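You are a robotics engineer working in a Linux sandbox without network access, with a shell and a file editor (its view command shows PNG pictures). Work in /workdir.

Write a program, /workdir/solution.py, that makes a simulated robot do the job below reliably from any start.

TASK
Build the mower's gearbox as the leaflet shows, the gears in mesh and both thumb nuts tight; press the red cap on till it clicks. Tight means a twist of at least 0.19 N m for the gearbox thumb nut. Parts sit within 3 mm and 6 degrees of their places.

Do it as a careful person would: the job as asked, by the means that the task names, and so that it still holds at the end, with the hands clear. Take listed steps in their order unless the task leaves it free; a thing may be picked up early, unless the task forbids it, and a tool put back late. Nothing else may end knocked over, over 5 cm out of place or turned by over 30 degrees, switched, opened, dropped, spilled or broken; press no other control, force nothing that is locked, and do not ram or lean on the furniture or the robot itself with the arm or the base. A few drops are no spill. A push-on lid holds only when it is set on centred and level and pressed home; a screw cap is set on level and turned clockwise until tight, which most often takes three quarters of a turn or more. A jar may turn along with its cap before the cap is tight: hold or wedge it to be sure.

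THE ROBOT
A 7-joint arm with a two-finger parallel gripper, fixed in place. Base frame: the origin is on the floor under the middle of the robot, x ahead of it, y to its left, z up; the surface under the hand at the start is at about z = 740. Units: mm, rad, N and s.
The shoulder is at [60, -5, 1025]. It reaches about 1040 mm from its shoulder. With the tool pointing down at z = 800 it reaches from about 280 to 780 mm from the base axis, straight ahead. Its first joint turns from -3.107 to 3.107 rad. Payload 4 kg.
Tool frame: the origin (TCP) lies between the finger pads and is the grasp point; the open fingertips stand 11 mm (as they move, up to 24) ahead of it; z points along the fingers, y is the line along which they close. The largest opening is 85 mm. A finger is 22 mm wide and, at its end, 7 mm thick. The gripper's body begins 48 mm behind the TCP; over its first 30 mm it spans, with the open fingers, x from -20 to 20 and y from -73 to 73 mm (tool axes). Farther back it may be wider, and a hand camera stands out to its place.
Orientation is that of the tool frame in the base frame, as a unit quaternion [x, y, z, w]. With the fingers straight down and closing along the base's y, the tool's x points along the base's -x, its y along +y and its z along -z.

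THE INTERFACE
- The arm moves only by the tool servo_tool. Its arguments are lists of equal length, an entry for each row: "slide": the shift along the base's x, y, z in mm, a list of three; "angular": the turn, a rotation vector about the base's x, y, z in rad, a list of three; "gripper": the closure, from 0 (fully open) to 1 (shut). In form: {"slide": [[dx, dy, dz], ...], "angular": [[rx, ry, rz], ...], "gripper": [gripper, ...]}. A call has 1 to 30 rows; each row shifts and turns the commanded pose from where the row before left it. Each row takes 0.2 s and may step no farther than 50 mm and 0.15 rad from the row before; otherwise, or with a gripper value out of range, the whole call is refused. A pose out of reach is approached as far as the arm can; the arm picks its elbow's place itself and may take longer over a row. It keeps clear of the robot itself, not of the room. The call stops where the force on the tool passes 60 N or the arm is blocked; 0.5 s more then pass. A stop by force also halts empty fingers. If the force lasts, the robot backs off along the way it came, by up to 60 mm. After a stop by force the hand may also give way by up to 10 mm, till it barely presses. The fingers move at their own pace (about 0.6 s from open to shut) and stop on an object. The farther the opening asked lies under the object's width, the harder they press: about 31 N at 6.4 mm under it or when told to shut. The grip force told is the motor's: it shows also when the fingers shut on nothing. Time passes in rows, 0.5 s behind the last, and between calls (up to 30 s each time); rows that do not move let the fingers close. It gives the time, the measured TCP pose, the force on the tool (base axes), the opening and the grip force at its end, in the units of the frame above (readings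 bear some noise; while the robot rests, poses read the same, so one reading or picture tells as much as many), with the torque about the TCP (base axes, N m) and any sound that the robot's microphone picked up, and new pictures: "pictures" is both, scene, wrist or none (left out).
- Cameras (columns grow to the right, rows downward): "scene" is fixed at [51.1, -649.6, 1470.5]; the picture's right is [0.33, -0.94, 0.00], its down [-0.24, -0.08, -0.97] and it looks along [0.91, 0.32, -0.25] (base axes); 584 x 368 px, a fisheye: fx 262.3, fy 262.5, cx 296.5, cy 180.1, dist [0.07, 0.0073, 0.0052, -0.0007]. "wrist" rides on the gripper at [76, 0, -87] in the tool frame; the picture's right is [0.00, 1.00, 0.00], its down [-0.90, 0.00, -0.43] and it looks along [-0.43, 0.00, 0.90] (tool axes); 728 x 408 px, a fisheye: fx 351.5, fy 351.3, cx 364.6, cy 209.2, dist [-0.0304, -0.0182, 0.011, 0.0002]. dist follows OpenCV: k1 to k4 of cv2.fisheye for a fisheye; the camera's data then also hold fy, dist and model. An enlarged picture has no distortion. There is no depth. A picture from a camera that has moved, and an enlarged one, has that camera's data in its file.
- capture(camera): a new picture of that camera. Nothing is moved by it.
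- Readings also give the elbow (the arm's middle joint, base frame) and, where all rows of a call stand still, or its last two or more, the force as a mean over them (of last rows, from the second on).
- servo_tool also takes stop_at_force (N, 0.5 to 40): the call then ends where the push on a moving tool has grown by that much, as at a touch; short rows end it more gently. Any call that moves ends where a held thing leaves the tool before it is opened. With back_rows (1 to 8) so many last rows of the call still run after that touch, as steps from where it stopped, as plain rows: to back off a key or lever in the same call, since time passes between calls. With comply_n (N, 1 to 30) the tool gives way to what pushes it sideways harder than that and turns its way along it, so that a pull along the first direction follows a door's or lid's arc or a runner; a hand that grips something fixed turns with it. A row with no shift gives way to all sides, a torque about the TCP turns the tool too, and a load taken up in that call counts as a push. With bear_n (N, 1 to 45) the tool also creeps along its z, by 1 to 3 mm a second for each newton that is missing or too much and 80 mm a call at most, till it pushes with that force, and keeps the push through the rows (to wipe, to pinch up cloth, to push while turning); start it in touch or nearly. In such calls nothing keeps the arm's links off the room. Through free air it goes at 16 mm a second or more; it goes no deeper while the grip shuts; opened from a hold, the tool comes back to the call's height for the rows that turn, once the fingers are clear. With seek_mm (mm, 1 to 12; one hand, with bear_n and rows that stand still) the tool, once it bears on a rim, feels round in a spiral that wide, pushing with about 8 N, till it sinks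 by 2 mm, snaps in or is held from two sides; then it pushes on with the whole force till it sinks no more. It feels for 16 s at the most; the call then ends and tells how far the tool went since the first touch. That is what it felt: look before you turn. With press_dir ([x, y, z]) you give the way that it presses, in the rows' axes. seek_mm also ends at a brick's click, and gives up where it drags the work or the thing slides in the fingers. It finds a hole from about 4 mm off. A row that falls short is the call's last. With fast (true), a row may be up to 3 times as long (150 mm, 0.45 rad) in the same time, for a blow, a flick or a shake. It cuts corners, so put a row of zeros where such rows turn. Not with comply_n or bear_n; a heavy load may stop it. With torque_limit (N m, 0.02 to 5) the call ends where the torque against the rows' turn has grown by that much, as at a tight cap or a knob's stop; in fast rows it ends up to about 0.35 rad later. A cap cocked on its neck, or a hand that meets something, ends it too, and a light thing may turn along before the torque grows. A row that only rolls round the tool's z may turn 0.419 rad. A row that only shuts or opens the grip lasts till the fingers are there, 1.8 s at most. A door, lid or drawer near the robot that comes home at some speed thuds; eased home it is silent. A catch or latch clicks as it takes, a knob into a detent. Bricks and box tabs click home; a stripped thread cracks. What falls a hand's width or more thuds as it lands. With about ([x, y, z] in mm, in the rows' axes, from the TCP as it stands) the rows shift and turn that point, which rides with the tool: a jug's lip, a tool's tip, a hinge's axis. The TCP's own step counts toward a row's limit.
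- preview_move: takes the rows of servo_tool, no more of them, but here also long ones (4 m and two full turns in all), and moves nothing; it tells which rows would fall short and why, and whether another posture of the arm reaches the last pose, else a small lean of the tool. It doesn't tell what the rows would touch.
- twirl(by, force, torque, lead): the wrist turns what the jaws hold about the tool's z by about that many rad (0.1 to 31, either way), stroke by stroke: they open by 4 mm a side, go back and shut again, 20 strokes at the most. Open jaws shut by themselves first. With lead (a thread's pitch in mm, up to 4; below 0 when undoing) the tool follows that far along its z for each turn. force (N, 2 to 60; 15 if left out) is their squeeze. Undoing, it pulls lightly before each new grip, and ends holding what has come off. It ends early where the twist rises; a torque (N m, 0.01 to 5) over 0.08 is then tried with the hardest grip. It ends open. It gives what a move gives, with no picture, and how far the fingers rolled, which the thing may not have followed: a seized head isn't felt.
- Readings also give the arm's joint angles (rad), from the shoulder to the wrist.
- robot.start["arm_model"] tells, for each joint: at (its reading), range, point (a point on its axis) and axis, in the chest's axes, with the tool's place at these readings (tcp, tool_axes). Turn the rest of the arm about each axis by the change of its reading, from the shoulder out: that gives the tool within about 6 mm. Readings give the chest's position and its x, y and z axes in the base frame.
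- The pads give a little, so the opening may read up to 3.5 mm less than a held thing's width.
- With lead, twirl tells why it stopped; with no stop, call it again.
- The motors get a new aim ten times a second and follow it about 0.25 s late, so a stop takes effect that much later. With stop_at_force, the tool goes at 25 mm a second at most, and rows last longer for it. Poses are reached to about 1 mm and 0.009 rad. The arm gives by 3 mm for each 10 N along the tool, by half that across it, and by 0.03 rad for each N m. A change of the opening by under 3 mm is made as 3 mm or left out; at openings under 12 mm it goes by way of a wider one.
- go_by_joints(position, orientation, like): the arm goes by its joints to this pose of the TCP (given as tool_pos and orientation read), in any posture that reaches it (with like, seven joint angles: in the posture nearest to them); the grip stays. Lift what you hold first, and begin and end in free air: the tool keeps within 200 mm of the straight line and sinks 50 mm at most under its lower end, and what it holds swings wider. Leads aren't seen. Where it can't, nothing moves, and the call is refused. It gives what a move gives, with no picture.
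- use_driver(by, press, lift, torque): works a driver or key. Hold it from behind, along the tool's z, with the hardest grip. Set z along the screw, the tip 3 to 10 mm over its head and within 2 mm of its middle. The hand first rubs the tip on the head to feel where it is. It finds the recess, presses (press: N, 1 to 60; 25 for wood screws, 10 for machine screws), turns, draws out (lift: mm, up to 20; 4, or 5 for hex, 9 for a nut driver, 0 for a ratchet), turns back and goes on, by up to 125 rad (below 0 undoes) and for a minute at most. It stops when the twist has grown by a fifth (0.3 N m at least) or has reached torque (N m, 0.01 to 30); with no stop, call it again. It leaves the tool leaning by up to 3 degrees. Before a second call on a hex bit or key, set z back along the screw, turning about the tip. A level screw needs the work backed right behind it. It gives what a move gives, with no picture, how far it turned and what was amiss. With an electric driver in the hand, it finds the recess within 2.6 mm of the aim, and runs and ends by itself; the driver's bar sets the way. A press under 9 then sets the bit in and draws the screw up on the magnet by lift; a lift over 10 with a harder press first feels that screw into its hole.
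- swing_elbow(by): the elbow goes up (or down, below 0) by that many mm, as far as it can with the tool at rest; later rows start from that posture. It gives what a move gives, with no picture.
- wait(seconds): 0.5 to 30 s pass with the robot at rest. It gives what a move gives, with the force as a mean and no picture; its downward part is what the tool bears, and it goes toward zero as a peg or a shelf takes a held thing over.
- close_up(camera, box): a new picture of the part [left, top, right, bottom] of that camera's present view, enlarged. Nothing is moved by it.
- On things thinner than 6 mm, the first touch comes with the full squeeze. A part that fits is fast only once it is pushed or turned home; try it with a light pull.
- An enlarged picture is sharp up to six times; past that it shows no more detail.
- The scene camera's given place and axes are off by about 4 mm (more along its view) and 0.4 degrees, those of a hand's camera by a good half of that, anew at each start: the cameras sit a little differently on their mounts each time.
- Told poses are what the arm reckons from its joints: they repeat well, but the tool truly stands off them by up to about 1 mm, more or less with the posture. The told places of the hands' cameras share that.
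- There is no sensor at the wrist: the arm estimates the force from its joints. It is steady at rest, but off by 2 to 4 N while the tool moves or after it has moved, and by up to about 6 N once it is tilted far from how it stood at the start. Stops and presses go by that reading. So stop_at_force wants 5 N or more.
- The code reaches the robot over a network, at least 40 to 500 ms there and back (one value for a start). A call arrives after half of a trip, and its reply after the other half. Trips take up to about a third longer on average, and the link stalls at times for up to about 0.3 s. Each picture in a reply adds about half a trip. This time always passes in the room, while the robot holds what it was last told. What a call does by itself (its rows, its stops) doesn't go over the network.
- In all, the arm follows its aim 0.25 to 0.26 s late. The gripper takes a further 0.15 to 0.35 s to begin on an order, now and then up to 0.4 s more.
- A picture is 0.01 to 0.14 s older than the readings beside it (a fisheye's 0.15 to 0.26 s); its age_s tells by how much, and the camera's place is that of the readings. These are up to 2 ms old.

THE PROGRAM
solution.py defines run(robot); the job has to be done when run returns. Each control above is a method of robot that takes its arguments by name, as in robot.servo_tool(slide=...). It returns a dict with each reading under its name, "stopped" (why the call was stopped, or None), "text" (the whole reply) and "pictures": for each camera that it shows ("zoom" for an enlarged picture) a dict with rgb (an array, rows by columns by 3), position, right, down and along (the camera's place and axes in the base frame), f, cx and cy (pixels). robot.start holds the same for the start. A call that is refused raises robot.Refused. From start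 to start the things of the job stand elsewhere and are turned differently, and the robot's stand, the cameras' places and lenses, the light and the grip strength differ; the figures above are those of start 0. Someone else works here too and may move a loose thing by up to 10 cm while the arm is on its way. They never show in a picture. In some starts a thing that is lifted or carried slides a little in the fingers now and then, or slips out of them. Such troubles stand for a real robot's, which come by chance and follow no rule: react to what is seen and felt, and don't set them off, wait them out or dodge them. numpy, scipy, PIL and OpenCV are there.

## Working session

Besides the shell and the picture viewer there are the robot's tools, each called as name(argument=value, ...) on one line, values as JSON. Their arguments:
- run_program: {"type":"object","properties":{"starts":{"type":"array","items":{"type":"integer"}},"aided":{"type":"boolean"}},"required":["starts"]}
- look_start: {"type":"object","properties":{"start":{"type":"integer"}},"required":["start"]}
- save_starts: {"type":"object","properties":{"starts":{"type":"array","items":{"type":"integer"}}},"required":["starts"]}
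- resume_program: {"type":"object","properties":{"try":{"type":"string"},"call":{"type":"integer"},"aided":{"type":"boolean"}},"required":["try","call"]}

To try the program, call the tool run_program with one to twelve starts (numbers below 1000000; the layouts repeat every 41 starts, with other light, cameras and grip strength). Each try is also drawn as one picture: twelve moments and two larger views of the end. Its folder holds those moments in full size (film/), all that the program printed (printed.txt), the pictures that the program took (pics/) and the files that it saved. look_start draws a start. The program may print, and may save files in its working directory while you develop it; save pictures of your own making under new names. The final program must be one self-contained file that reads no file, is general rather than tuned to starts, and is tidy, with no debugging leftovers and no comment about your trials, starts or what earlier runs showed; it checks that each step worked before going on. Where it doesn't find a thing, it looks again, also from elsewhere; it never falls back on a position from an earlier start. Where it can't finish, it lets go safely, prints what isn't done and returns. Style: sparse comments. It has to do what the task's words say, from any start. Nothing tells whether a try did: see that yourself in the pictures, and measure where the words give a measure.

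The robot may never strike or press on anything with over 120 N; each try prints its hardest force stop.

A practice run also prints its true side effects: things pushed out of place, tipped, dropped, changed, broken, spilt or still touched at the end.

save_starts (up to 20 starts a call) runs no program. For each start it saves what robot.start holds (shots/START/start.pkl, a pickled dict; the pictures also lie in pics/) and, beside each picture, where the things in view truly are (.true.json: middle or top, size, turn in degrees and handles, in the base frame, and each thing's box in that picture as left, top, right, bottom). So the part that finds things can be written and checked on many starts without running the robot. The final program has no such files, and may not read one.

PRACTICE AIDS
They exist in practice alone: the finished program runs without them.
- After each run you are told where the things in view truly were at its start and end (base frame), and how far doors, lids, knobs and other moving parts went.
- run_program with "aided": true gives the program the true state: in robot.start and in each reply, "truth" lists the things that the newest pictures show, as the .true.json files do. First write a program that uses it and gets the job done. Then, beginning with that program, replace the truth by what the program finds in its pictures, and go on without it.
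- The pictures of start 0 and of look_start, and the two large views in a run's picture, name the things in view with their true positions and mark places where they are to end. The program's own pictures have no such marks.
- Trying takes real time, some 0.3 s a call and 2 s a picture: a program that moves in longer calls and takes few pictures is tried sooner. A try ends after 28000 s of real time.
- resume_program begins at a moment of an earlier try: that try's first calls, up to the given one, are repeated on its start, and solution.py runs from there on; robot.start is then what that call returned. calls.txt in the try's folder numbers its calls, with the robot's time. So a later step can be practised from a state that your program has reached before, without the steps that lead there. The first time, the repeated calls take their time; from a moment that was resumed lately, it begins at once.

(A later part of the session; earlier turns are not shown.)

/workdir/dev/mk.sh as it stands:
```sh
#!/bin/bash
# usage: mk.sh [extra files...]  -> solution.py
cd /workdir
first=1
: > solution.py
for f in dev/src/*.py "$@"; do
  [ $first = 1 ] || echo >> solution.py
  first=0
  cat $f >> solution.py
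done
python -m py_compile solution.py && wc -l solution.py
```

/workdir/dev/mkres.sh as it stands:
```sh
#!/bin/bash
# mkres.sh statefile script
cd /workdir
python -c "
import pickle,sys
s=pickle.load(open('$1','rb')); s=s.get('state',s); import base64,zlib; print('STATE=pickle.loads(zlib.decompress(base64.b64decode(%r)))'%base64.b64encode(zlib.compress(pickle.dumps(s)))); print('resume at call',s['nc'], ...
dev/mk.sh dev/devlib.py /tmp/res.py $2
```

```bash
cd /workdir && cat dev/src/70_grip.py dev/src/75_hand.py
```

```text
# ---------------------------------------------------------------- holding parts

# The stretches of each part's axis that the pads may take; the first one is for fitting it.
ZONES = {"bushing": [(14.2, 22), (1, 13)], "dowel pin": [(17, 28), (9, 19)], "plain shaft": [(54, 80), (28, 52)],
         "output shaft": [(28, 48.5), (2, 20)], "input shaft": [(50, 81), (2, 20)], "short spacer": [(1, 9)],
         "long spacer": [(6, 22)], "double gear": [(11, 24)], "bronze gear": [(11, 19)],
         "thumb nut": [(20, 32), (1, 18)], "pulley": [(1, 14)], "red cap": [(2, 12)], "cover": [(8, 24)] * 2}
REVERSIBLE = ("dowel pin", "plain shaft", "short spacer", "long spacer")
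HANDLE, HANDLE_WIDTHS = vec(90, 0, 0), (12.0, 70.0)
HOVER, RELEASE_GAP = 55.0, 3.5


class Lost(Failed):
    """A part is not where it was, or has left the fingers."""


class Hold:
    """A way to hold a part: its pose in the tool's axes, the point of it between the pads and its width there."""

    def __init__(self, pose, middle, width, cost=0.0):
        self.pose, self.middle, self.width, self.cost = pose, middle, width, cost

    @property
    def lean(self):
        return np.arccos(np.clip(-self.pose.axis[2], -1, 1))


@lru_cache(maxsize=None)
def holds(kind, zone=0):
    z0, z1 = ZONES[kind][zone]
    middle, half = UP * (z0 + z1) / 2, (z1 - z0) / 2
    width = HANDLE_WIDTHS[zone] if kind == "cover" else MODELS[kind].width_at(z0 + 0.5, z1 - 0.5)
    depths = [half - 0.5] + [depth for depth in (8, 5, 3, 1.5, 0) if depth < half - 1.5]
    leans = np.radians([0] + [side * lean for lean in (5, 10, 15, 21, 28, 35, 42, *range(50, 150, 10)) for side in (1, -1)])
    tip, ways = fingertip(width), []
    for lean, x, depth in np.vstack([grid(leans, (0, 4, -4, 7, -7), depths), grid(leans, (8.9, -8.9), (2.2,))]):
        R = turn(EY * lean) @ DOWN
        pose = Pose(vec(x, 0, tip - depth) - R @ middle, R)
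        px, _, pz = pose(UP * np.arange(z0 + 0.25, z1, 0.5)[:, None]).T
        contact = 0.5 * ramp(np.minimum(11 - abs(px), tip - pz), 0, 3).sum()
        if contact > 1.8:
            ways.append(Hold(pose, middle, width, 3 / (contact + 0.1) + 0.03 * abs(x) + 0.5 * zone))
    return ways


@lru_cache(maxsize=None)
def end_holds(kind):
    """Holds by the two end faces, for a part that lies along a wall."""
    model, ways = MODELS[kind], []
    if model.height > FULL_OPENING - 5:
        return ways
    face = min(8, *(model.rz[model.rz[:, 1] == z, 0].max() for z in (0, model.height)))
    for side, x, depth in grid((1, -1), (0, 5, -5, 8.5, -8.5, 11, -11), (0.85, 0.3)):
        R = np.array([side * EY, side * UP, EX])
        pose = Pose(vec(x, 0, fingertip(model.height) - depth * face) - R @ model.centre, R)
        ways.append(Hold(pose, model.centre, model.height, 1.6 + 0.06 * abs(x) - 0.6 * depth))
    return ways


def spins(pose, count=24, first=0.0):
    return [pose @ Pose.flat(0, 0, 0, first + 2 * PI * k / count) for k in range(count)]


class Site:
    """Rates the poses of the hand that go with a part's poses at one place."""

    def __init__(self, world, thing, poses, taking=False):
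        self.arm, self.poses = world.arm, poses
        self.gaps, self.misses = ((8, 4, 2.5), thing.misses) if taking else ((RELEASE_GAP,), ())
        self.clearance = Clearance(world.obstacles(thing), poses[0].p)
        self.itself = Clearance(thing.blocks if taking else [], thing.centre, thing.model.size / 2 + 15)
        self.turns = np.array([pose.R[2] for pose in poses])
        self.best = lru_cache(maxsize=None)(self.rate)

    def tilts(self, hold):
        return np.arccos(np.clip(-self.turns @ hold.pose.R[2], -1, 1))

    def rate(self, hold):
        """(cost, pose of the part, opening) for the best of the poses."""
        best = (np.inf, None, None)
        for pose, tilt in zip(self.poses, self.tilts(hold)):
            tool = pose @ hold.pose.inv
            if tilt > 1.15 or tilt ** 2 > best[0]:
                continue
            ease = min(self.arm.ease(tool), self.arm.ease(tool.moved(UP * HOVER)))
            nearly_shut = tool(hand_points(round(hold.width + 5)))
            if ease < 0.08 or not self.itself(nearly_shut):
                continue
            cost = tilt ** 2 + 0.25 * (1 - ease) ** 2 + 0.3 * self.clearance.blocks_sight(tool(LENS), pose(hold.middle))
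            cost += sum(np.linalg.norm(rotvec_of(tool.R @ R.T)) < 0.6 for R in self.misses)
            for gap in self.gaps:
                opening = min(hold.width + 2 * gap, FULL_OPENING)
                margin = self.clearance(np.vstack([nearly_shut, tool(hand_points(round(opening)))]))
                if margin and cost + 0.9 / margin + 0.5 / gap < best[0]:
                    best = (cost + 0.9 / margin + 0.5 / gap, pose, opening)
        return best


class Plan:
    def __init__(self, cost, hold, start, opening, end):
        self.cost, self.hold, self.start, self.opening, self.end = cost, hold, start, opening, end


def plan_carry(ways, source, target):
    """The best way to take a part at one site and leave it at the other, or None."""
    best = Plan(np.inf, None, None, None, None)
    bounds = [hold.cost + source.tilts(hold).min() ** 2 + target.tilts(hold).min() ** 2 for hold in ways]
    for k in np.argsort(bounds):
        if bounds[k] + 0.35 > best.cost:
            break
        taking, start, opening = source.best(ways[k])
        if bounds[k] + taking < np.inf:
            leaving, end, _ = target.best(ways[k])
            if ways[k].cost + taking + leaving < best.cost:
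                best = Plan(ways[k].cost + taking + leaving, ways[k], start, opening, end)
    return best if best.hold else None


def cheapest(plans):
    """The cheapest plan; earlier ones win when it is close."""
    return min(((plan.cost + 0.05 * k, k, plan) for k, plan in enumerate(plans) if plan), default=(None,))[-1]


class Gripper:
    """Takes parts, keeps track of them between the fingers, and lets them go."""

    def __init__(self, world):
        self.world, self.arm, self.pilot = world, world.arm, world.pilot
        self.held = self.grip = self.zone = self.width = self.origin = None
        self.middles = []

    @property
    def middle(self):
        """Where the camera sees the middle between the fingers, in the tool's axes."""
        return EY * np.median(self.middles or [0.0])

    @property
    def carried(self):
        return self.arm.pose @ self.grip

    @property
    def foot(self):
        """The point on the held part's bottom that lies under the fingers, in its own axes."""
        return self.zone * (1, 1, 0)

    @property
    def height(self):
        return self.carried(self.foot)[2]

    def check_held(self):
        """Notices a part that has left the fingers, or has slid till they hold a thinner stretch of it."""
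        opening, model = self.arm.opening, self.held.model
        if opening > self.width - 2.5:
            return
        above = np.arange(self.zone[2], model.height) if self.held.kind in STOCK else ()
        thinner = [z for z in above if abs(model.width_at(z, z) - opening) < 2.5]
        if opening < 4 or not thinner:
            self.world.lost_at.append(self.carried.p)
            kind, self.held = self.held.kind, None
            raise Lost(f"the {kind} slipped out of the fingers")
        slide = thinner[0] + 8 - self.zone[2]
        self.grip, self.zone, self.width = self.grip @ Pose(-UP * slide), self.zone + UP * slide, opening

    def move(self, pose, step=SLOW, **options):
        """Brings the held part to a pose."""
        self.arm.go(pose @ self.grip.inv, step, **options)
        self.check_held()

    def carry(self, pose):
        try:
            self.pilot.travel(pose @ self.grip.inv, load=self.grip(np.vstack(self.held.model.blocks)))
        finally:
            self.check_held()

    def locate(self, thing, views):
        others = self.world.others(thing)
        if score(views, thing.model, thing.pose, others)[1] < 0.3:
            return
        value, pose = search(views, thing.model, [thing.pose], patch(4, 1), 1.5, others, thing.freedom)
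        if value < POSSIBLE:
            self.world.forget(thing)
            raise Lost(f"the {thing.kind} is no longer where it was")
        thing.pose = pose

    def take(self, thing, plan):
        arm, hold = self.arm, plan.hold
        axes = thing.pose.inv @ plan.start
        radius = min(0.5 * thing.model.size + 22, 100)

        def grasp():
            return thing.pose @ axes @ hold.pose.moved(self.middle).inv

        thing.misses.append(grasp().R)
        thing.examined_as.clear()
        self.pilot.travel(grasp().moved(UP * HOVER), plan.opening)
        views = [arm.look(thing.centre, radius)]
        self.locate(thing, views)
        arm.go(grasp().moved(UP * (HOVER - 8)))
        arm.go(grasp(), 5.0, stop_at_force=8)
        if not arm.is_at(grasp(), 3.5):
            raise Lost(f"the fingers did not get down to the {thing.kind}")
        views.append(arm.look(thing.centre, radius))
        self.locate(thing, views[1:])
        freedom = np.maximum(thing.freedom, (0, 0, 0.5, 0, 0, 0))
        thing.pose = refine(views, thing.model, thing.pose, freedom, 1, self.world.others(thing))
        if np.linalg.norm(grasp().p - arm.pose.p) > 0.9:
            arm.go(grasp(), 2.0, stop_at_force=8)
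        seen = arm.pose.inv @ thing.pose @ axes
        arm.set_opening(0)
        if not -4.5 < arm.opening - hold.width < 1.5:
            arm.set_opening(plan.opening)
            raise Lost(f"the fingers did not close on the {thing.kind} as they should")
        R = turn(EY * np.arctan2(np.cross(hold.pose.axis, seen.axis)[1], hold.pose.axis @ seen.axis)) @ hold.pose.R
        self.grip, self.zone = Pose(seen(hold.middle) * (1, 0, 1) + self.middle - R @ hold.middle, R), hold.middle
        if thing.kind == "cover":
            self.grip, self.zone = self.grip @ axes.inv, axes(hold.middle)
        self.world.loose.remove(thing)
        self.held, self.width, self.origin, thing.misses = thing, arm.opening, self.carried, []
        self.move(self.carried.moved(UP * 25), 6.0)

    def sight(self, view):
        """Finds how the part sits between the fingers now; it may have slid down or swung."""
        model, tool, grip = self.held.model, view.tool, self.grip
        pivot = grip(self.zone)
        others = self.world.fixed
        sideways = 0.5 if self.middles else 2.0
        steps = grid(span(1, 0.5), span(sideways, 0.5), np.arange(-1, 14, 0.5))
        shifts = steps[:, :2] @ tool.R[:, :2].T - steps[:, 2:] * UP
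        unlikely = 0.04 * abs(steps[:, 0]) + 0.01 * abs(steps[:, 2])
        options = []
        for swing in (0, 0.04, -0.04, 0.09, -0.09, 0.16, -0.16, 0.25, -0.25):
            values = match([view], model, tool @ grip.turned(EY * swing, pivot), shifts, 1.0, others)[0]
            values = values - unlikely - 0.3 * abs(swing)
            options.append((values.max(), swing, shifts[values.argmax()] @ tool.R))
        _, swing, shift = max(options, key=lambda option: option[0])

        def place(x):
            return tool @ grip.turned(x[3:], pivot).moved(x[:3])

        x, _ = fit([view], visible_edges(model, others), place, np.r_[shift, EY * swing],
                   (0.7, 0.5, 0.7, 0.004, 0.02, 0.004), (4, 3, 2, 2))
        self.grip = tool.inv @ place(x)
        self.held.pose = place(x)
        self.middles.append(pivot[1] + x[1])

    def look_at_held(self):
        model = self.held.model
        self.sight(self.arm.look(self.carried(self.foot + UP * model.centre[2]), min(model.size / 2 + 15, 100)))

    def release(self):
        thing, self.held = self.held, None
        thing.pose = self.carried
        self.arm.set_opening(self.width + 2 + 2 * RELEASE_GAP)
        return thing

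    def back_off(self):
        self.arm.follow([(pose, 8.0) for pose in self.pilot.rise(self.arm.pose, self.arm.pose.p[2] + 70)])
```

```bash
cd /workdir && cat dev/src/78_fetch.py; cat dev/p6.py dev/p1.py
```

```text
ON_ITS_SIDE = {"bushing": 73, "dowel pin": 90, "plain shaft": 90, "output shaft": 90, "input shaft": 103,
               "short spacer": 90, "long spacer": 90, "thumb nut": 79, "pulley": 90, "red cap": 90}


class Porter:
    """Fetches parts, and puts them down on the bench to take them in a better hold or to get them out of the way."""

    def __init__(self, world, gripper):
        self.world, self.arm, self.gripper = world, world.arm, gripper

    def source(self, thing):
        """Looks closely at a thing; gives the site to take it from, or None if it is not there."""
        world = self.world
        views = world.inspect(thing)
        if thing in world.loose and thing.kind in STOCK and not thing.examined_as and (thing.tilt > 0.1 or thing.misses):
            world.examine(thing, thing.kind)
        if thing not in world.loose:
            return None
        if thing.kind == "double gear":
            poses = spins(thing.pose, 12, phase(views, thing, thing.model.tooth_edges(1), 12)[0] + PI / 12)
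        else:
            ends = [thing.pose] + [thing.pose @ Pose(UP * thing.model.centre[2] * 2, DOWN)] * (thing.kind in REVERSIBLE)
            poses = [pose for end in ends for pose in spins(end, 24, heading(end.R[2]) * (thing.freedom is LYING))]
        return Site(world, thing, poses, taking=True)

    def choose(self, kind):
        """A loose part of the kind, and the site to take it from."""
        for _ in range(6):
            known = self.world.gather(kind, 1)
            if not known and not self.uncover():
                break
            if known:
                thing = min(known, key=lambda t: (len(t.misses) // 2, t.trust < SURE, t.tilt > 0.2,
                                                  np.linalg.norm(t.centre - self.arm.pose.p)))
                source = self.source(thing)
                if source:
                    return thing, source
        raise Failed(f"no {kind} was found")

    def resting_sites(self, thing):
        """Sites on the bench for a part: first where it stands or tips onto its bottom, then where it lies on its
        side, turned so that it can be stood up from there."""
        model, places = thing.model, self.world.free_places(thing.model.size / 2, thing.centre)

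        def tilted(tilt):
            sideways = vec(1.3, 1.6, 1.9, -1.3, -1.6, -1.9)
            return [Site(self.world, thing, [pose for yaw in self.arm.azimuth(place) + sideways
                                             for pose in spins(model.resting(*place, tilt, yaw), 2)]) for place in places]

        upright = [Site(self.world, thing, spun(model, *place, np.arange(24) * PI / 12)) for place in places]
        if thing.kind not in ON_ITS_SIDE:
            yield upright
            return
        tipping, lying = 0.6 * np.arctan2(model.rz[1, 0], model.centre[2]), np.radians(ON_ITS_SIDE[thing.kind])
        yield upright + (tilted(tipping) if tipping > 0.5 and thing.tilt > 1 else [])
        yield tilted(lying) + (tilted(lying + 0.45) if thing.tilt > 2.5 else [])

    def put_down(self, pose):
        gripper = self.gripper
        gripper.carry(pose.moved(UP * 30))
        gripper.look_at_held()
        gripper.move(pose.moved(UP * 8), 5.0, stop_at_force=8)
        gripper.move(pose.moved(UP * -6), 1.2, stop_at_force=6)
        thing = gripper.release()
        thing.pose = pose
        self.world.loose.append(thing)
        gripper.back_off()

    def put_aside(self, thing, source):
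        """Moves a part to a free place on the bench, if it can be taken."""
        ways = [hold for zone in range(len(ZONES[thing.kind])) for hold in holds(thing.kind, zone)] + end_holds(thing.kind)
        for targets in self.resting_sites(thing):
            plan = cheapest(plan_carry(ways, source, target) for target in targets)
            if plan:
                self.gripper.take(thing, plan)
                self.put_down(plan.end)
                return True
        return False

    def clear(self, thing):
        source = self.source(thing)
        if source and self.world.is_surplus(thing):
            self.world.forget(thing)
        return thing in self.world.loose and self.put_aside(thing, source)

    def make_room(self, point, spared):
        """Moves the nearest part away from a point; tells whether there is more room than was thought."""
        def distance(thing):
            return np.linalg.norm((thing.centre - point)[:2]) - thing.model.size / 2

        near = [thing for thing in self.world.loose if thing is not spared and thing.kind in STOCK and distance(thing) < 100]
        return (any(thing in self.world.loose and self.clear(thing) for thing in sorted(near, key=distance))
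                or any(thing not in self.world.loose for thing in near))

    def shift_cover(self, point):
        """Puts the cover farther from a point that it lies close to."""
        for cover in self.world.loose:
            if cover.kind != "cover":
                continue
            outline = cover.pose(np.vstack([cover.model.all_edges(4)[0], grid(np.arange(-20, 230, 6), span(48, 6), (5,))]))
            shifts = np.array(sorted(patch(150, 10), key=np.linalg.norm))
            gaps = np.linalg.norm((outline + shifts[:, None] - point)[..., :2], axis=2).min(1)
            room = HeightMap(self.world.obstacles(cover), cover.centre - 400, cover.centre + 400, 2.0, BENCH_Z)
            free = (room.at(outline + shifts[:, None], room.grown(8)) <= BENCH_Z).all(1)
            good = free & (gaps > 55) & self.world.on_bench(cover.centre + shifts, 50)
            if gaps[0] < 35 and good.any():
                goal = cover.pose.moved(shifts[good][0])
                self.fetch_cover(goal, 0.5)
                self.put_down(goal)
                return True
        return False

    def ways_out(self, thing, clearance):
        """The directions in which a part can slide or roll, with what it gains in room and reach."""
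        core = thing.pose(thing.model.kernel)
        space = sum(np.minimum(cv2.distanceTransform(np.uint8(clearance.map.z < core[:, 2].min() + above), cv2.DIST_L2, 5), enough)
                    for above, enough in ((0, 30), (45, 60)))
        for way in polar(1.0, np.arange(24) * PI / 12):
            room = vec(*(clearance.map.at(core + way * length, space).min() for length in range(0, 50, 5)))
            strain = [max(abs(np.linalg.norm((thing.centre + way * length - self.arm.shoulder)[:2]) - 520), 150) for length in (0, 40)]
            gain = room.mean() - room[0] + 0.3 * (strain[0] - strain[1])
            if room[:5].min() > room[0] - 1 and gain > 0 and self.world.on_bench(thing.centre + 60 * way, 20):
                yield way, gain

    def drags(self, thing, clearance):
        """Ways to draw a part along with the shut fingertips on its top, as (cost, pose of the hand, shift)."""
        points, ways = np.vstack(thing.blocks), list(self.ways_out(thing, clearance))
        top = points[points[:, 2] > points[:, 2].max() - 1].mean(0)
        for yaw, pitch, x in grid(np.arange(24) * PI / 12, span(0.6, 0.15), (0, 5, -5, 9, -9, 11, -11)):
            tool = Pose(top, facing(yaw, pitch)) @ Pose((-x, 0, -fingertip(0)))
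            if min(self.arm.ease(tool), self.arm.ease(tool.moved(UP * HOVER))) > 0.08 and clearance(tool(hand_points(0))):
                for way, gain in ways:
                    along, across, _ = way @ tool.R
                    pad = min((11 + x * np.sign(along)) / (abs(along) + 1e-3), 7 / (abs(across) + 1e-3))
                    rolling = abs(np.cross(way, thing.pose.axis)[2])
                    length = min(2 * pad / rolling, 35) if rolling > 0.1 else 30
                    yield abs(pitch) + 0.03 * abs(x) - np.log(1e-3 + gain * length * (2 - rolling)), tool, way * length

    def dislodge(self, thing):
        """Draws a part away from what it stands or lies against."""
        arm, clearance = self.arm, Clearance(self.world.obstacles(thing), thing.centre)
        for _, tool, shift in sorted(self.drags(thing, clearance), key=lambda drag: drag[0]):
            if all(clearance(tool.moved(share * shift)(hand_points(0))) for share in (0.3, 0.6, 1)):
                self.world.pilot.travel(tool.moved(UP * 30), 0)
                arm.go(tool.moved(UP * 5), 5.0, stop_at_force=8)
                arm.go(tool.moved(UP * -4), 1.0, stop_at_force=6)
                arm.shift(shift, 2.5, bear_n=6, press_dir=[0, 0, -1])
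                self.gripper.back_off()
                thing.pose = thing.pose.moved(0.7 * shift)
                self.world.examine(thing, thing.kind)
                return True
        return False

    def uncover(self):
        """Stands up a part that lies, since it may hide another."""
        for thing in sorted(self.world.loose, key=lambda thing: -thing.model.size):
            if thing in self.world.loose and thing.tilt > 0.2:
                self.world.lost_at.append(thing.centre)
                if self.clear(thing) or thing not in self.world.loose:
                    return True
        return False

    def fetch(self, kind, goal, most_lean):
        """Takes a part in a hold that suits the goal pose; gives the turn about its axis that it will have there."""
        if kind == "cover":
            return self.fetch_cover(goal, most_lean)
        ways = [hold for hold in holds(kind) if hold.lean <= most_lean + 0.01 and (most_lean or not hold.pose.p[0])]
        for _ in range(8):
            thing, source = self.choose(kind)
            target = Site(self.world, thing, spins(goal))
            plan = plan_carry(ways, source, target)
            if plan:
                self.gripper.take(thing, plan)
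                return plan.end.yaw - goal.yaw
            if all(target.best(hold)[1] is None for hold in ways):
                helped = self.make_room(goal.p, thing)
            else:
                helped = (self.put_aside(thing, source) or self.make_room(thing.centre, thing)
                          or self.shift_cover(thing.centre) or self.dislodge(thing))
            if not helped:
                thing.misses.append(np.eye(3))
                thing.examined_as.clear()
        raise Failed(f"there is no way to take the {kind}")

    def fetch_cover(self, goal, most_lean):
        """Takes the cover by its handle's faces or, where the wrist cannot turn so far, by the handle's ends."""
        handles = [(Pose.flat(*HANDLE, PI * (side + 0.5 * (1 - zone))), [hold for hold in holds("cover", zone) if hold.lean < most_lean])
                   for zone in (0, 1) for side in (0, 1)]
        for _ in range(3):
            cover, _ = self.choose("cover")
            plan = cheapest(plan_carry(ways, Site(self.world, cover, [cover.pose @ handle], taking=True),
                                       Site(self.world, cover, [goal @ handle])) for handle, ways in handles)
            if plan:
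                self.gripper.take(cover, plan)
                return 0.0
            self.make_room(cover.pose(HANDLE), cover)
        raise Failed("there is no way to take the cover")

    def put_back(self):
        """Puts down what the hand holds, as it holds it."""
        gripper = self.gripper
        thing, hold = gripper.held, Hold(gripper.grip, gripper.zone, gripper.width)
        thing.pose = gripper.carried
        poses = (site.best(hold)[1] for sites in self.resting_sites(thing) for site in sites)
        self.put_down(next(filter(None, poses), gripper.origin))
def run(robot):
    w,b=resume(robot); done=len(w.fixed)-2
    for seat in SEATS[done:done+NSEATS]: b.install(seat)
NSEATS=1
_run=run
_take_stock=World.take_stock
def take_stock(w):
    _take_stock(w); save_state(w,'00')
    note('stock: missing',{k:n-len(w.of_kind(k)) for k,n in STOCK.items() if n!=len(w.of_kind(k))})
World.take_stock=take_stock
def run(robot):
    t=time.time(); _run(Rec(robot)); _print('calls',NC[0],'views',_n[0],'real %.0f'%(time.time()-t),'MB',__import__('resource').getrusage(0).ru_maxrss//1024)
```

```bash
cd /workdir && cat dev/src/60_world.py
```

```text
# ---------------------------------------------------------------- what is on the bench

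BENCH = (-550, 750, -274, 420)
STOCK = {"bushing": 2, "dowel pin": 2, "plain shaft": 2, "output shaft": 1, "input shaft": 1, "short spacer": 2,
         "long spacer": 2, "double gear": 2, "bronze gear": 1, "thumb nut": 2, "pulley": 1, "red cap": 1}
USUAL = {kind: (0,) for kind in STOCK if kind != "plain shaft"} | {"thumb nut": (79,), "input shaft": (0, 103)}
FALLEN = {"bushing": (73, 180), "dowel pin": (90,), "plain shaft": (0, 90), "output shaft": (90,), "input shaft": (60,),
          "short spacer": (90,), "long spacer": (90,), "double gear": (180,), "bronze gear": (180,),
          "thumb nut": (0, 180), "pulley": (90, 180), "red cap": (90, 180)}
SURE, LIKELY, POSSIBLE, FAINT = 0.42, 0.3, 0.21, 0.16


class World:
    def __init__(self, arm):
        self.arm = arm
        self.pilot = Pilot(arm, self.obstacles)
        self.housing = None
        self.fixed, self.loose = [], []
        self.views, self.lost_at = [], []

    @property
    def things(self):
        return self.fixed + self.loose

    def others(self, thing):
        return [other for other in self.things if other is not thing]

    def obstacles(self, without=None):
        blocks = [block for thing in self.others(without) for block in thing.blocks]
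        if self.housing:
            left, right, front, back = BENCH
            blocks += [self.housing.pose(prism(rectangle(right + 5, right + 900, front - 600, back), BENCH_Z, 1800)),
                       self.housing.pose(prism(rectangle(left, right, back, back + 100), BENCH_Z, 1000))]
        return blocks

    def find_housing(self):
        arm, model = self.arm, MODELS["housing"]
        for azimuth, radius in [(a, r) for r in (560, 400, 720) for a in (0, 0.75, -0.75, 0.37, -0.37, 1.3, -1.3)]:
            target = arm.shoulder * (1, 1, 0) + polar(radius, azimuth, RIM_Z)
            view = self.pilot.view_from(target, 430, 260, lowest=SAFE_Z)
            poses = [pose for d in patch(140, 140) for pose in spun(model, *(target + d)[:2], 0, np.arange(24) * PI / 24)]
            value, pose = search([view], model, poses, patch(70, 10), 10)
            for _ in range(2 if value > 0.15 else 0):
                centre = pose(model.centre)
                view = self.pilot.view_from(vec(*centre[:2], RIM_Z), 430, 190, lowest=SAFE_Z)
                poses = spun(model, *centre[:2], 0, pose.yaw + grid((0, PI), (-0.05, 0, 0.05)).sum(1))
                value, pose = search([view], model, poses, grid(span(130, 4), span(16, 4), (0,)) @ pose.R.T, 4, tries=6)
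                if value > 0.45:
                    self.housing = Thing("housing", pose)
                    self.fixed.append(self.housing)
                    return
        raise Failed("the housing was not found")

    def survey(self, requests):
        """The views that the arm can take, out of those asked for."""
        views = []
        for request in requests:
            with suppress(Failed):
                views.append(self.pilot.view_from(*request))
        return views

    def overview(self):
        places = grid((-410, -155, 100, 355, 610), (-140, 150), (BENCH_Z,))
        places = np.vstack([places[::2], places[::-2]])
        return self.survey((self.housing.pose(place), 500, 215, None, 0.0, SAFE_Z) for place in places)

    def calibrate(self, views):
        """Learns how the camera sits on its mount, from views of the housing from all sides."""
        housing, camera = self.housing, self.arm.camera
        views = list(views)
        for u, distance, yaw, slant in ((20, 200, PI, 0.2), (100, 330, 0.7 * PI, 0.25), (100, 240, PI / 2, 0.3),
                                        (100, 330, 0.3 * PI, -0.2), (180, 200, 0, 0.2)):
            yaws = housing.pose.yaw + yaw + vec(0, 0.3, -0.3, 0.7, -0.7)
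            views += self.survey([(housing.pose((u, 0, 800)), distance, 0.5 * distance, yaws, slant, 880)])

        def place(x):
            camera.mount(x[3:])
            return Pose.flat(x[0], x[1], 0, x[2])

        start = np.r_[housing.pose.p[:2], housing.pose.yaw, camera.error]
        x, support = fit(views, visible_edges(housing.model), place, start, [10, 10, 0.05, 3, 3, 3, 0.01, 0.01, 0.01],
                         (30, 20, 12, 8, 5, 3, 2, 2))
        housing.pose = place(x)
        if support < 0.4:
            raise Failed("the camera could not be calibrated")
        return views

    def of_kind(self, *kinds):
        return [thing for thing in self.things if thing.kind in kinds]

    def is_surplus(self, thing):
        """Whether all the parts of its kind are accounted for by likelier ones."""
        def merit(part):
            return part.trust + (part in self.fixed) + 0.2 * (part.tilt < 0.1)

        return sum(other is not thing and merit(other) > merit(thing) for other in self.of_kind(thing.kind)) >= STOCK[thing.kind]

    @property
    def furniture(self):
        return self.of_kind("housing", "cover", "rack", "leaflet")

    def on_bench(self, points, margin=0):
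        u, v, _ = self.housing.pose.inv(points).T
        return np.minimum.reduce([u - BENCH[0], BENCH[1] - u, v - BENCH[2], BENCH[3] - v]) > margin

    def balance(self, views):
        """Learns the colours of the grey housing and the blue bench."""
        def hue(points):
            seen = [view.pixels(view.project(points[view.shows(points, [self.housing])]), 2) for view in views]
            return np.median(np.hstack([np.array(view.hues())[:2, pixels] for view, pixels in zip(views, seen)]), 1)

        self.arm.camera.cast += hue(self.housing.pose(grid(np.arange(-10, 210, 5), span(35, 5), (FLOOR_Z,))))
        self.arm.camera.bench = hue(self.housing.pose(grid(np.arange(*BENCH[:2], 20), np.arange(*BENCH[2:], 20), (BENCH_Z,))))[0]

    def find_leaflet(self, views):
        model = MODELS["leaflet"]
        poses = [self.housing.pose @ Pose.flat(u, 200, BENCH_Z, yaw) for u in (-60, 90, 240) for yaw in span(0.45, 0.05)]
        shifts = grid(span(80, 8), span(110, 8), (0,)) @ self.housing.pose.R.T
        value, pose = search(views, model, poses, shifts, 8, [self.housing], tries=5)
        if value < LIKELY / 2:
            raise Failed("the leaflet was not found")
        self.fixed = [self.housing, Thing("leaflet", pose)]

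    def find_board(self, kind, views):
        """Looks for the cover or the rack where its colour is densest."""
        model = MODELS[kind]
        colour = COLOURS.index(model.stripes[0][0])
        shape = [len(np.arange(*limits, 10)) for limits in (BENCH[:2], BENCH[2:])]
        points = self.housing.pose(grid(np.arange(*BENCH[:2], 10), np.arange(*BENCH[2:], 10), (BENCH_Z + 12,)))
        coloured = np.zeros(len(points), np.float32)
        for view in views:
            coloured = np.maximum(coloured, view.likeness[view.pixels(view.project(points), 2), colour] * view.shows(points))
        density = cv2.GaussianBlur(coloured.reshape(shape), (0, 0), 4.5).ravel()
        for _ in range(3):
            place = points[density.argmax()]
            density[np.linalg.norm(points - place, axis=1) < 110] = 0
            poses = spun(model, *place[:2], BENCH_Z, np.arange(72) * PI / 36)
            near = sorted(views, key=lambda view: np.linalg.norm(view.project(place) - view.rows / 2))[:2]
            value, pose = search(near, model, poses, patch(60, 6), 6, self.of_kind("housing", "leaflet"), tries=6)
            if value > LIKELY:
                self.loose.append(Thing(kind, pose, value))
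                return

    def find_racked_shafts(self, views):
        model = MODELS["plain shaft"]
        for rack in self.of_kind("rack"):
            for at in RACK:
                pose = refine(views, model, Pose(rack.pose((*at, RACK_TOP - RACK_DEPTH))), FLAT / 5, 2, self.furniture)
                shaft = Thing("plain shaft", pose, score(views, model, pose, self.furniture)[0])
                if shaft.trust > FAINT and not self.collides(shaft):
                    self.loose.append(shaft)

    def ground(self, centre, half):
        """The heights of what a part may rest on."""
        blocks = [block for thing in self.fixed + self.of_kind("cover", "rack") if thing.kind != "leaflet" for block in thing.blocks]
        return HeightMap(blocks, centre - half, centre + half, 1.0, BENCH_Z)

    def footing(self, ground, centre, half, step):
        """Places round the centre, grouped by the height of what a part would stand on there."""
        points = patch(half, step) + centre * (1, 1, 0)
        heights, beside = np.round(ground.at(points)), np.round(ground.at(points, ground.grown(2)))
        around = np.round(ground.at(points, cv2.erode(ground.z, disc(3))))
        allowed = (beside == heights) & ((around == heights) | (heights < FLOOR_Z)) & (heights < RIM_Z + 6)
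        for leaflet in self.of_kind("leaflet"):
            allowed &= leaflet.model.relief.at(leaflet.pose.inv(points)) < 40
        allowed &= self.on_bench(points, -6)
        return [(z, points[allowed & (heights == z)]) for z in np.unique(heights[allowed])]

    def rough_guesses(self, views, rests, place):
        """Likely poses for each kind and tilt; place(model, lift) gives where to search, how widely, and a weight."""
        rough = []
        for kind, tilts in rests.items():
            model = MODELS[kind]
            step = 2.0 if model.radius < 8 else 3.0
            for tilt in np.radians(tilts):
                centre, half, weight = place(model, model.resting(0, 0, 0, tilt)(model.centre)[2])
                probes = patch(half + model.radius, (half + model.radius) / 2) + vec(*centre[:2], BENCH_Z + 1)
                others = [t for t in self.furniture if any(t.hides(probes, view.eye).any() for view in views)]
                turns = 1 if tilt % PI == 0 else int(np.clip(model.size / 2, 16, 40))
                ground = self.ground(centre, half + model.size / 2 + 4)
                for z, points in self.footing(ground, centre, half, step):
                    for yaw in np.arange(turns) * 2 * PI / turns:
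                        pose = model.resting(0, 0, z, tilt, yaw)
                        free = points[ground.clears(pose(model.kernel), points)] if ground.z.max() > z else points
                        if len(free):
                            values, _ = match(views, model, pose, free, step, others)
                            rough.append(Thing(kind, pose.moved(free[values.argmax()]), values.max() * weight))
        return rough

    def polish(self, views, rough, most=3):
        """The best of the rough guesses, fitted to the views."""
        rough = sorted(rough, key=lambda thing: -thing.trust)
        found = []
        for guess in rough:
            if guess.trust < 0.6 * rough[0].trust or len(found) >= 8:
                break
            if sum(thing.kind == guess.kind for thing in found) < most and not self.collides(guess):
                yaws = span(0.09, 0.03) if guess.freedom is LYING else [0]
                poses = [guess.pose.turned(UP * yaw, guess.centre) for yaw in yaws]
                trust, pose = search(views, guess.model, poses, patch(5, 1), 1.6, self.furniture, FLAT, 1)
                found.append(Thing(guess.kind, pose, trust))
        return sorted(found, key=lambda thing: -thing.trust)

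    def strays(self, view, without=None):
        """Masks of the spots in a picture that no known thing accounts for."""
        scale = view.f / (view.eye[2] - BENCH_Z)
        uv = grid(np.arange(0, view.cols, 8), np.arange(0, view.rows, 8))
        over = self.on_bench(view.on_plane(uv, BENCH_Z)).reshape(view.cols // 8, -1).T.astype(np.uint8)
        over = cv2.erode(cv2.resize(over, (view.cols, view.rows)), disc(4 * scale)) > 0
        known = view.silhouette([block for thing in self.others(without) for block in thing.blocks], 4 * scale)
        mask = cv2.morphologyEx((view.foreground & over).astype(np.uint8), cv2.MORPH_CLOSE, disc(2 * scale))
        mask = cv2.morphologyEx(mask * ~known, cv2.MORPH_OPEN, disc(2.2 * scale))
        count, labels = cv2.connectedComponents(mask)
        return [labels == k for k in range(1, count)]

    def identify(self, spot, view, views):
        """The part that a spot in the view most likely shows."""
        middle, radius = cv2.minEnclosingCircle(np.argwhere(spot)[:, ::-1].astype(np.float32))
        ground = view.on_plane(middle, BENCH_Z + 10)
        radius /= view.scale(ground)
        others = [v for v in views if v is not view and v.shows(ground[None], self.furniture)[0]]
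        views = [view] + sorted(others, key=lambda v: -v.scale(ground))[:2]

        def place(model, lift):
            return view.on_plane(middle, BENCH_Z + lift), min(abs(radius - model.size / 2) + 8, 50), min(model.size / radius / 2, 1) ** 0.6

        found = []
        for rests, weight in ((USUAL, 1.0), (FALLEN, 0.9)):
            rests = {kind: tilts for kind, tilts in rests.items() if sum(t.kind == kind for t in self.fixed) < STOCK[kind]}
            for thing in self.polish(views, self.rough_guesses(views, rests, place)):
                share = view.silhouette(thing.blocks, 3 * view.scale(ground))[spot].mean()
                thing.trust *= weight * (0.25 + 0.75 * share) * (share > 0.15)
                thing.trust *= 0.75 if self.is_surplus(thing) else 1
                found.append(thing)
            if any(thing.trust > SURE for thing in found):
                break
        return max(found, key=lambda thing: thing.trust, default=None)

    def collides(self, thing):
        """The known parts that the thing would overlap."""
        core = thing.pose(UP * np.linspace(0.1, 0.9, 7)[:, None] * thing.model.height)

        def holds(other):
            x, y, z = other.pose.inv(core).T
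            return any(0 < h < other.model.height and r < other.model.width_at(h, h) / 2 + 2 for r, h in zip(np.hypot(x, y), z))

        return [other for other in self.of_kind(*STOCK) if other is not thing and holds(other)]

    def forget(self, thing):
        self.loose.remove(thing)
        self.lost_at.append(thing.centre)

    def recheck(self, thing, views):
        """Fits a loose thing anew where the views show it well, and forgets it if it is not there."""
        others = self.others(thing)
        views = [view for view in views if view.inside(view.project(thing.centre), 0.05 * view.rows)
                 and score([view], thing.model, thing.pose, others)[1] > 0.5]
        if views:
            views = sorted(views, key=lambda view: -view.scale(thing.centre))[:3]
            least = np.clip(0.7 * thing.trust, POSSIBLE, LIKELY) if thing.examined_as else LIKELY
            thing.trust, thing.pose = search(views, thing.model, [thing.pose], patch(6, 2), 2, others, thing.freedom)
            if thing.trust < least:
                self.forget(thing)

    def review(self, views):
        """Brings what is known of the loose things up to date with the views."""
        for thing in list(self.loose):
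            self.recheck(thing, views)
        for kind in ("cover", "rack"):
            if not self.of_kind(kind):
                self.find_board(kind, views)
                if kind == "rack":
                    self.find_racked_shafts(views)
        spots = [(view, spot) for view in views for spot in self.strays(view)]
        for view, spot in sorted(spots, key=lambda s: -s[1].sum() / s[0].f ** 2 * (s[0].eye[2] - BENCH_Z) ** 2):
            if view.silhouette([block for thing in self.things for block in thing.blocks], 4)[spot].mean() < 0.7:
                thing = self.identify(spot, view, views)
                if thing and thing.trust > FAINT:
                    self.loose.append(thing)

    def take_stock(self):
        self.find_housing()
        self.views = self.overview()
        self.balance(self.views)
        self.find_leaflet(self.views)
        self.views = self.calibrate(self.views)
        self.find_leaflet(self.views)
        self.review(self.views[:10])
        for kind, count in STOCK.items():
            self.gather(kind, count)
        self.views, self.lost_at = [], []

    def close_views(self, thing, *sides):
        radius = max(0.6 * thing.model.size, 45) + 25
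        yaws = self.arm.azimuth(thing.centre) + SIDES
        views = self.survey((thing.centre, 2.5 * radius, radius, yaws + side, 0.4, 0.0, thing) for side in sides)
        if not views:
            self.loose.remove(thing)
        return views

    def inspect(self, thing):
        """Looks closely at where a thing is thought to be."""
        views = self.close_views(thing, 0.0)
        self.review(views)
        for other in self.loose:
            other.inspected |= np.linalg.norm(other.centre - thing.centre) < 40
        return views

    def examine(self, thing, kind):
        """Looks at a thing from two sides and tries a kind of part on it in every attitude, as it may lean on something."""
        views = self.close_views(thing, 1.1, -1.1)
        if not views:
            return
        model, centre = MODELS[kind], thing.centre
        others = [other for other in self.others(thing) if other in self.fixed or other.tilt < 0.1 or other.examined_as]
        ground, coarse = self.ground(centre, 100), max(2.0, model.size / 14)
        levels = np.unique(np.round(ground.at(patch(model.size / 2, 3) + centre)))
        levels = sorted(levels, key=lambda z: abs(centre[2] - model.size / 4 - z))[:3]
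        poses = [model.resting(*centre[:2], z, tilt, yaw) for z in levels for tilt in np.linspace(0, PI, 17)
                 for yaw in np.linspace(0, 2 * PI, 1 + int(30 * np.sin(tilt)), endpoint=False)]
        shifts = patch(16 + abs(model.size - thing.model.size) / 2, coarse)
        rival = Thing(kind, None)
        rival.trust, rival.pose = search(views, model, poses, shifts, coarse, others, FREE, 10, ground)
        tilt = min(np.radians(USUAL.get(kind, ()) + FALLEN[kind]), key=lambda tilt: abs(tilt - rival.tilt))
        rests = [model.resting(*rival.centre[:2], z, tilt, heading(rival.pose.axis)) for z in levels]
        trust, pose = search(views, model, rests, patch(5, 1), 1.5, others)
        if trust > rival.trust - 0.04 or rival.tilt < 0.14:
            rival.trust, rival.pose = trust, pose
        thing.trust, thing.pose = search(views, thing.model, [thing.pose], patch(4, 1), 1.5, others, thing.freedom)
        covered = np.zeros(2)
        for view in views:
            masks = [view.silhouette(guess.blocks, 3 * view.scale(centre)) for guess in (thing, rival)]
            spots = np.any([np.zeros_like(masks[0])] + self.strays(view, thing), 0)
            covered += [(mask & spots).sum() + 200 * view.scale(centre) ** 2 for mask in masks]
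        if (rival.trust - 0.06) * covered[1] ** 0.7 > thing.trust * covered[0] ** 0.7 and rival.trust > 0.7 * thing.trust:
            thing.kind, thing.model, thing.pose, thing.trust = kind, model, rival.pose, rival.trust
        thing.inspected = True
        thing.examined_as.add(kind)
        if thing.trust < POSSIBLE:
            self.forget(thing)
        elif thing.trust > SURE:
            self.loose = [other for other in self.loose if other.kind not in STOCK or other.trust > thing.trust
                          or thing not in self.collides(other)]

    def circuit(self):
        """Closer views into the housing and of its ledge from all round."""
        housing = self.housing.pose
        places = [(u, v, PI / 2 if v >= 0 else -PI / 2, 0.5 * (v != 0)) for v in (-65, 0, 65) for u in (-30, 100, 230)]
        return self.survey((housing((u, v, 765)), 280, 110, housing.yaw + yaw + vec(0, 0.5, -0.5, 1, -1, PI), slant)
                           for u, v, yaw, slant in places)

    def hunt(self, kind, views, tilts):
        """The likeliest places of a part on or beside other things and along the bench's edge, where no spot shows."""
        tiles = patch(1100, 36) + vec(*self.housing.centre[:2], BENCH_Z)
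        tiles = tiles[self.on_bench(tiles, -25)]
        clutter = HeightMap([block for thing in self.things if thing.kind != "leaflet" for block in thing.blocks],
                            tiles.min(0), tiles.max(0), 4.0, BENCH_Z)
        edge = self.housing.pose.inv(tiles)[:, 1] < BENCH[2] + 35
        rough = []
        for tile in tiles[edge | (clutter.at(tiles, clutter.grown(22)) > BENCH_Z)]:
            for view in views:
                if view.inside(view.project(tile)):
                    rough += self.rough_guesses([view], {kind: tilts}, lambda model, lift: (tile, 18, 1))
        found = []
        for guess in sorted(rough, key=lambda thing: -thing.trust)[:60]:
            if not self.collides(guess) and all(np.linalg.norm(guess.centre - other.centre) > 10 for other in found):
                near = [view for view in views if score([view], guess.model, guess.pose, self.things)[1] > 0.5]
                values = [search([view], guess.model, [guess.pose], patch(3, 1), 1.5, self.things)[0] for view in near]
                guess.trust = np.mean(sorted(values + [0, FAINT])[-2:])
                found.append(guess)
        return [thing for thing in sorted(found, key=lambda thing: -thing.trust)[:3] if thing.trust > POSSIBLE]

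    def doubtful(self):
        """The parts that are faint or do not stand, for as long as they are known."""
        for thing in sorted(self.loose, key=lambda thing: -thing.model.size):
            if thing in self.loose and thing.kind in STOCK and (thing.trust < SURE or thing.tilt > 0.1):
                yield thing

    def searches(self, kind):
        """Searches ever more widely, pausing after each attempt."""
        yield
        nearby = []
        while self.lost_at:
            views = self.survey([(vec(*self.lost_at.pop()[:2], BENCH_Z), 400, 170)])
            self.review(views)
            nearby += views
            yield
        for take_views in (None, self.overview, self.circuit, self.overview):
            views = take_views() if take_views else self.views + nearby
            if take_views:
                self.review(views)
                yield
            if kind not in STOCK:
                continue
            for thing in self.doubtful():
                if not thing.inspected:
                    self.inspect(thing)
                    yield
            for thing in self.doubtful():
                if kind not in thing.examined_as:
                    self.examine(thing, kind)
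                    yield
            for tilts in (USUAL.get(kind, ()), FALLEN[kind]):
                for thing in self.hunt(kind, views, tilts):
                    self.loose.append(thing)
                    self.examine(thing, kind)
                    if thing in self.loose and thing.trust < SURE:
                        self.loose.remove(thing)
                    yield

    def gather(self, kind, count):
        """The loose parts of a kind, once so many are known or the search is exhausted."""
        for _ in self.searches(kind):
            for thing in self.doubtful():
                if thing.kind == kind and not thing.inspected:
                    self.inspect(thing)
            for thing in self.doubtful():
                if thing.kind == kind and kind not in thing.examined_as:
                    self.examine(thing, kind)
            if sum(thing.kind == kind and thing.trust > LIKELY for thing in self.loose) >= count:
                break
        return [thing for thing in self.loose if thing.kind == kind]

    def free_places(self, radius, near):
        """A few bare places on the bench within easy reach, the nearest first."""
        low = self.arm.shoulder - 900
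        room = HeightMap(self.obstacles(), low, low + 1800, 4.0, BENCH_Z)
        space = 4 * cv2.distanceTransform((room.z <= BENCH_Z).astype(np.uint8), cv2.DIST_L2, 5)
        places = self.housing.pose(grid(np.arange(-400, 600, 20), np.arange(-240, 120, 20), (BENCH_Z,)))
        reach = np.linalg.norm((places - self.arm.shoulder)[:, :2], axis=1)
        cost = (np.linalg.norm(places - near, axis=1) + 3 * np.maximum(abs(reach - 520) - 70, 0)
                + 12 * np.maximum(radius + 70 - room.at(places, space), 0))
        usable = self.on_bench(places, radius + 30) & (room.at(places, space) > radius + 15)
        chosen = []
        for place in places[usable][np.argsort(cost[usable])]:
            if len(chosen) < 4 and all(np.linalg.norm(place - other) > 70 for other in chosen):
                chosen.append(place)
        return chosen
```

```bash
cd /workdir && dev/mkres.sh runs/022_start7/v100.pkl dev/p6.py; cat dev/devlib.py | head -120
```

```text
2453 solution.py
import pickle,time,base64,zlib
LOG=open('log.txt','w')
def note(*a): print(*a,file=LOG,flush=True)
NAMES={'thumb nut':'thumb nut','bronze bushing':'bushing','belt pulley':'pulley','gearbox thumb nut':'thumb nut','gearbox cover':'cover','red shaft cap':'red cap','drilled block':'rack'}
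W=[None]; NC=[0]
def hp(p): return W[0].housing.pose.inv(p) if W[0] and W[0].housing else np.array(p)
class Rec:
    """wraps robot, keeps truth, logs"""
    def __init__(s,robot): s.r=robot; s.truth=None; s.start=robot.start; s.Refused=robot.Refused
    def __getattr__(s,k):
        f=getattr(s.r,k)
        def g(**a):
            r=f(**a); NC[0]+=1
            if isinstance(r,dict) and r.get('truth') is not None and k=='close_up': s.truth=r['truth']
            if k!='close_up':
                o={x:y for x,y in a.items() if x not in('slide','angular','gripper')}
                d='%d rows %s %s g%.2f'%(len(a['slide']),np.sum(a['slide'],0).round(1),np.degrees(np.sum(a['angular'],0)).round(1),a['gripper'][-1]) if 'slide' in a else k
                extra=[l for l in r['text'].split('\n') if not l.startswith(('time','tool_pos','orientation','wrist_','grip_w','finger_f','joint ang','elbow','chest','truth'))]
                note('  #%d t%.0f'%(NC[0],r['time']),d,o or '','->',hp(r['tool_pos']).round(1),'F',r['wrist_force'],'T',r['wrist_torque'],'w',r['grip_width'],r['finger_force'],' | '.join(extra)[:400])
            return r
        return g
_n=[0]
_look=Arm.look
def look(self,target,radius):
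    v=_look(self,target,radius); name='v%03d'%_n[0]; _n[0]+=1; v.name=name
    cv2.imwrite(name+'.png',v.rgb[:,:,::-1])
    w=W[0]; g=getattr(w,'gripper',None)
    pickle.dump(dict(told=(v.told.p,v.told.R),f=v.f,middle=v.middle,tool=(v.tool.p,v.tool.R),opening=v.opening,truth=self.robot.truth,error=self.camera.error,cast=self.camera.cast,bench=self.camera.bench,t=self.reading['time'],
      state=state(w) if w else None, held=(g.held.kind,g.grip.p,g.grip.R) if g and g.held else None),open(name+'.pkl','wb'))
    note('  #%d look'%NC[0],name,hp(target).round(0))
    return v
Arm.look=look
np.set_printoptions(precision=2,suppress=True,linewidth=170)
def state(w):
    f=lambda L:[(t.kind,t.pose.p.tolist(),t.pose.R.tolist(),float(t.trust),bool(t.inspected)) for t in L]
    c=w.arm.camera
    return dict(fixed=f(w.fixed),loose=f(w.loose),error=c.error.tolist(),cast=c.cast.tolist(),bench=float(c.bench),shoulder=w.arm.shoulder.tolist(),closure=w.arm.closure,lens_at=w.arm.lens_at.tolist(),middles=list(map(float,w.gripper.middles)) if hasattr(w,'gripper') else [],n=_n[0],nc=NC[0],
       lens={k:(v if k!='rgb' else v.shape) for k,v in w.arm.lens.items() if k in('rgb','f','cx','cy','dist')})
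def restore(robot,s):
    arm=Arm.__new__(Arm); arm.robot=robot; arm.reading=robot.r.wait(seconds=0.5); arm.shoulder=np.array(s['shoulder']); arm.lens=dict(s['lens']); arm.lens['rgb']=np.zeros(arm.lens['rgb'])
    arm.camera=Camera(); arm.camera.mount(np.array(s['error'])); arm.camera.cast=np.array(s['cast'],np.float32); arm.camera.bench=s['bench']; arm.closure=s['closure']; arm.at_rest=True; arm.clicked=False; arm.lens_at=np.array(s.get('lens_at',(76,0,-88)))
    w=World(arm)
    def f(L):
        out=[]
        for k,p,R,t,i in L: out.append(Thing(k,Pose(p,np.array(R)),t)); out[-1].inspected=i
        return out
    w.fixed=f(s['fixed']); w.loose=f(s['loose']); w.housing=w.fixed[0]; _n[0]=s['n']; NC[0]=s['nc']+1; W[0]=w
    return w
def save_state(w,name): pickle.dump(state(w),open('state_%s.pkl'%name,'wb')); note('STATE',name,'call',NC[0])
def truth_of(th):
    T=W[0].arm.robot.truth or []
    c=[(np.linalg.norm(th.centre-t['centre']),t) for t in T if NAMES.get(t['name'],t['name'])==th.kind]
    if not c: return 'no truth'
    t=min(c,key=lambda x:x[0])[1]
    return 'true %s tilt %s z %s yaw %.0f'%(hp(t['centre']).round(1),t['tilt'],t['foot_top_z'],t['yaw']-np.degrees(W[0].housing.pose.yaw))
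def show(x):
    if isinstance(x,Thing): return '<%s %s tilt %.0f trust %.2f>'%(x.kind,hp(x.centre).round(1),np.degrees(x.tilt),x.trust)
    if isinstance(x,Pose): return '<P %s>'%hp(x.p).round(1)
    if isinstance(x,View): return getattr(x,'name','view')
    if isinstance(x,(list,tuple)): return '['+' '.join(show(y) for y in x[:6])+']'
    if isinstance(x,Seat): return x.kind
    if isinstance(x,Plan): return '<plan %.2f lean %.0f x %.0f holdcost %.2f open %.0f>'%(x.cost,np.degrees(x.hold.lean)*np.sign(-x.hold.pose.axis[0]),x.hold.pose(x.hold.middle)[0],x.hold.cost,x.opening)
    if isinstance(x,(float,np.floating)): return '%.2f'%x
    if isinstance(x,np.ndarray): return str(x.round(3)) if x.size<8 else 'arr'
    if isinstance(x,np.bool_): return str(x)
    return str(x)[:40] if isinstance(x,(str,int,bool,type(None))) else type(x).__name__
def trace(cls,*names):
    for n in names:
        def mk(f,n):
            def g(self,*a,**k):
                note('>',n,*[show(x) for x in a]); t=time.time()
                try: r=f(self,*a,**k)
                except Exception as e: note('!',n,repr(e)); raise
                th=[x for x in a if isinstance(x,Thing)]
                note('<',n,show(r),*([show(th[0]),truth_of(th[0])] if th else []),'%.0fs'%(time.time()-t)); return r
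            return g
        setattr(cls,n,mk(getattr(cls,n),n))
trace(World,'inspect','examine','hunt','gather','overview','circuit')
trace(Gripper,'take','locate','release')
trace(Porter,'fetch','put_aside','make_room','clear','put_back','uncover','dislodge','shift_cover')
trace(Builder,'present','insert','engage','screw','find_at','settle','angle_of')
_sight=Gripper.sight
def sight(self,view):
    g0=self.grip; _sight(self,view); v=score([view],self.held.model,self.held.pose,self.world.fixed)[0]
    note('  sight',(self.grip(self.zone)-g0(self.zone)).round(1),np.degrees(rotvec_of(self.grip.R@g0.R.T)).round(1),'score %.2f'%v,show(self.held),truth_of(self.held))
Gripper.sight=sight
_lower=Builder.lower
def lower(self,pose,z,*a,**k):
    _lower(self,pose,z,*a,**k); g=self.gripper; note('  @ lower to %.1f: height %.1f off'%(z,g.height),(g.carried(g.foot)-pose(g.foot))[:2].round(1),'rot',np.degrees(rotvec_of(g.carried.R@pose.R.T)).round(1))
Builder.lower=lower
_phase=phase
def phase(views,thing,lines,count,others=()):
    a,c=_phase(views,thing,lines,count,others); note('  phase',thing.kind,count,'%.1f contrast %.2f'%(np.degrees(a+thing.pose.yaw-W[0].housing.pose.yaw)%(360/count),c),truth_of(thing)); return a,c
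_install=Builder.install
def install(self,seat):
    k=SEATS.index(seat); note('=====',k,seat.kind,'t',self.arm.reading['time']); _install(self,seat); save_state(self.world,'%02d'%(k+1))
Builder.install=install
_print=print
def print(*a,**k):
    _print(*a,**k)
    if 'file' not in k: note('PRINT',*a)
_binit=Builder.__init__
def binit(self,world): _binit(self,world); W[0]=world; world.gripper=self.gripper
Builder.__init__=binit
def resume(robot):
    robot=Rec(robot); w=restore(robot,STATE); b=Builder(w); b.gripper.middles=list(STATE.get('middles',[])); return w,bresume at call 428
```

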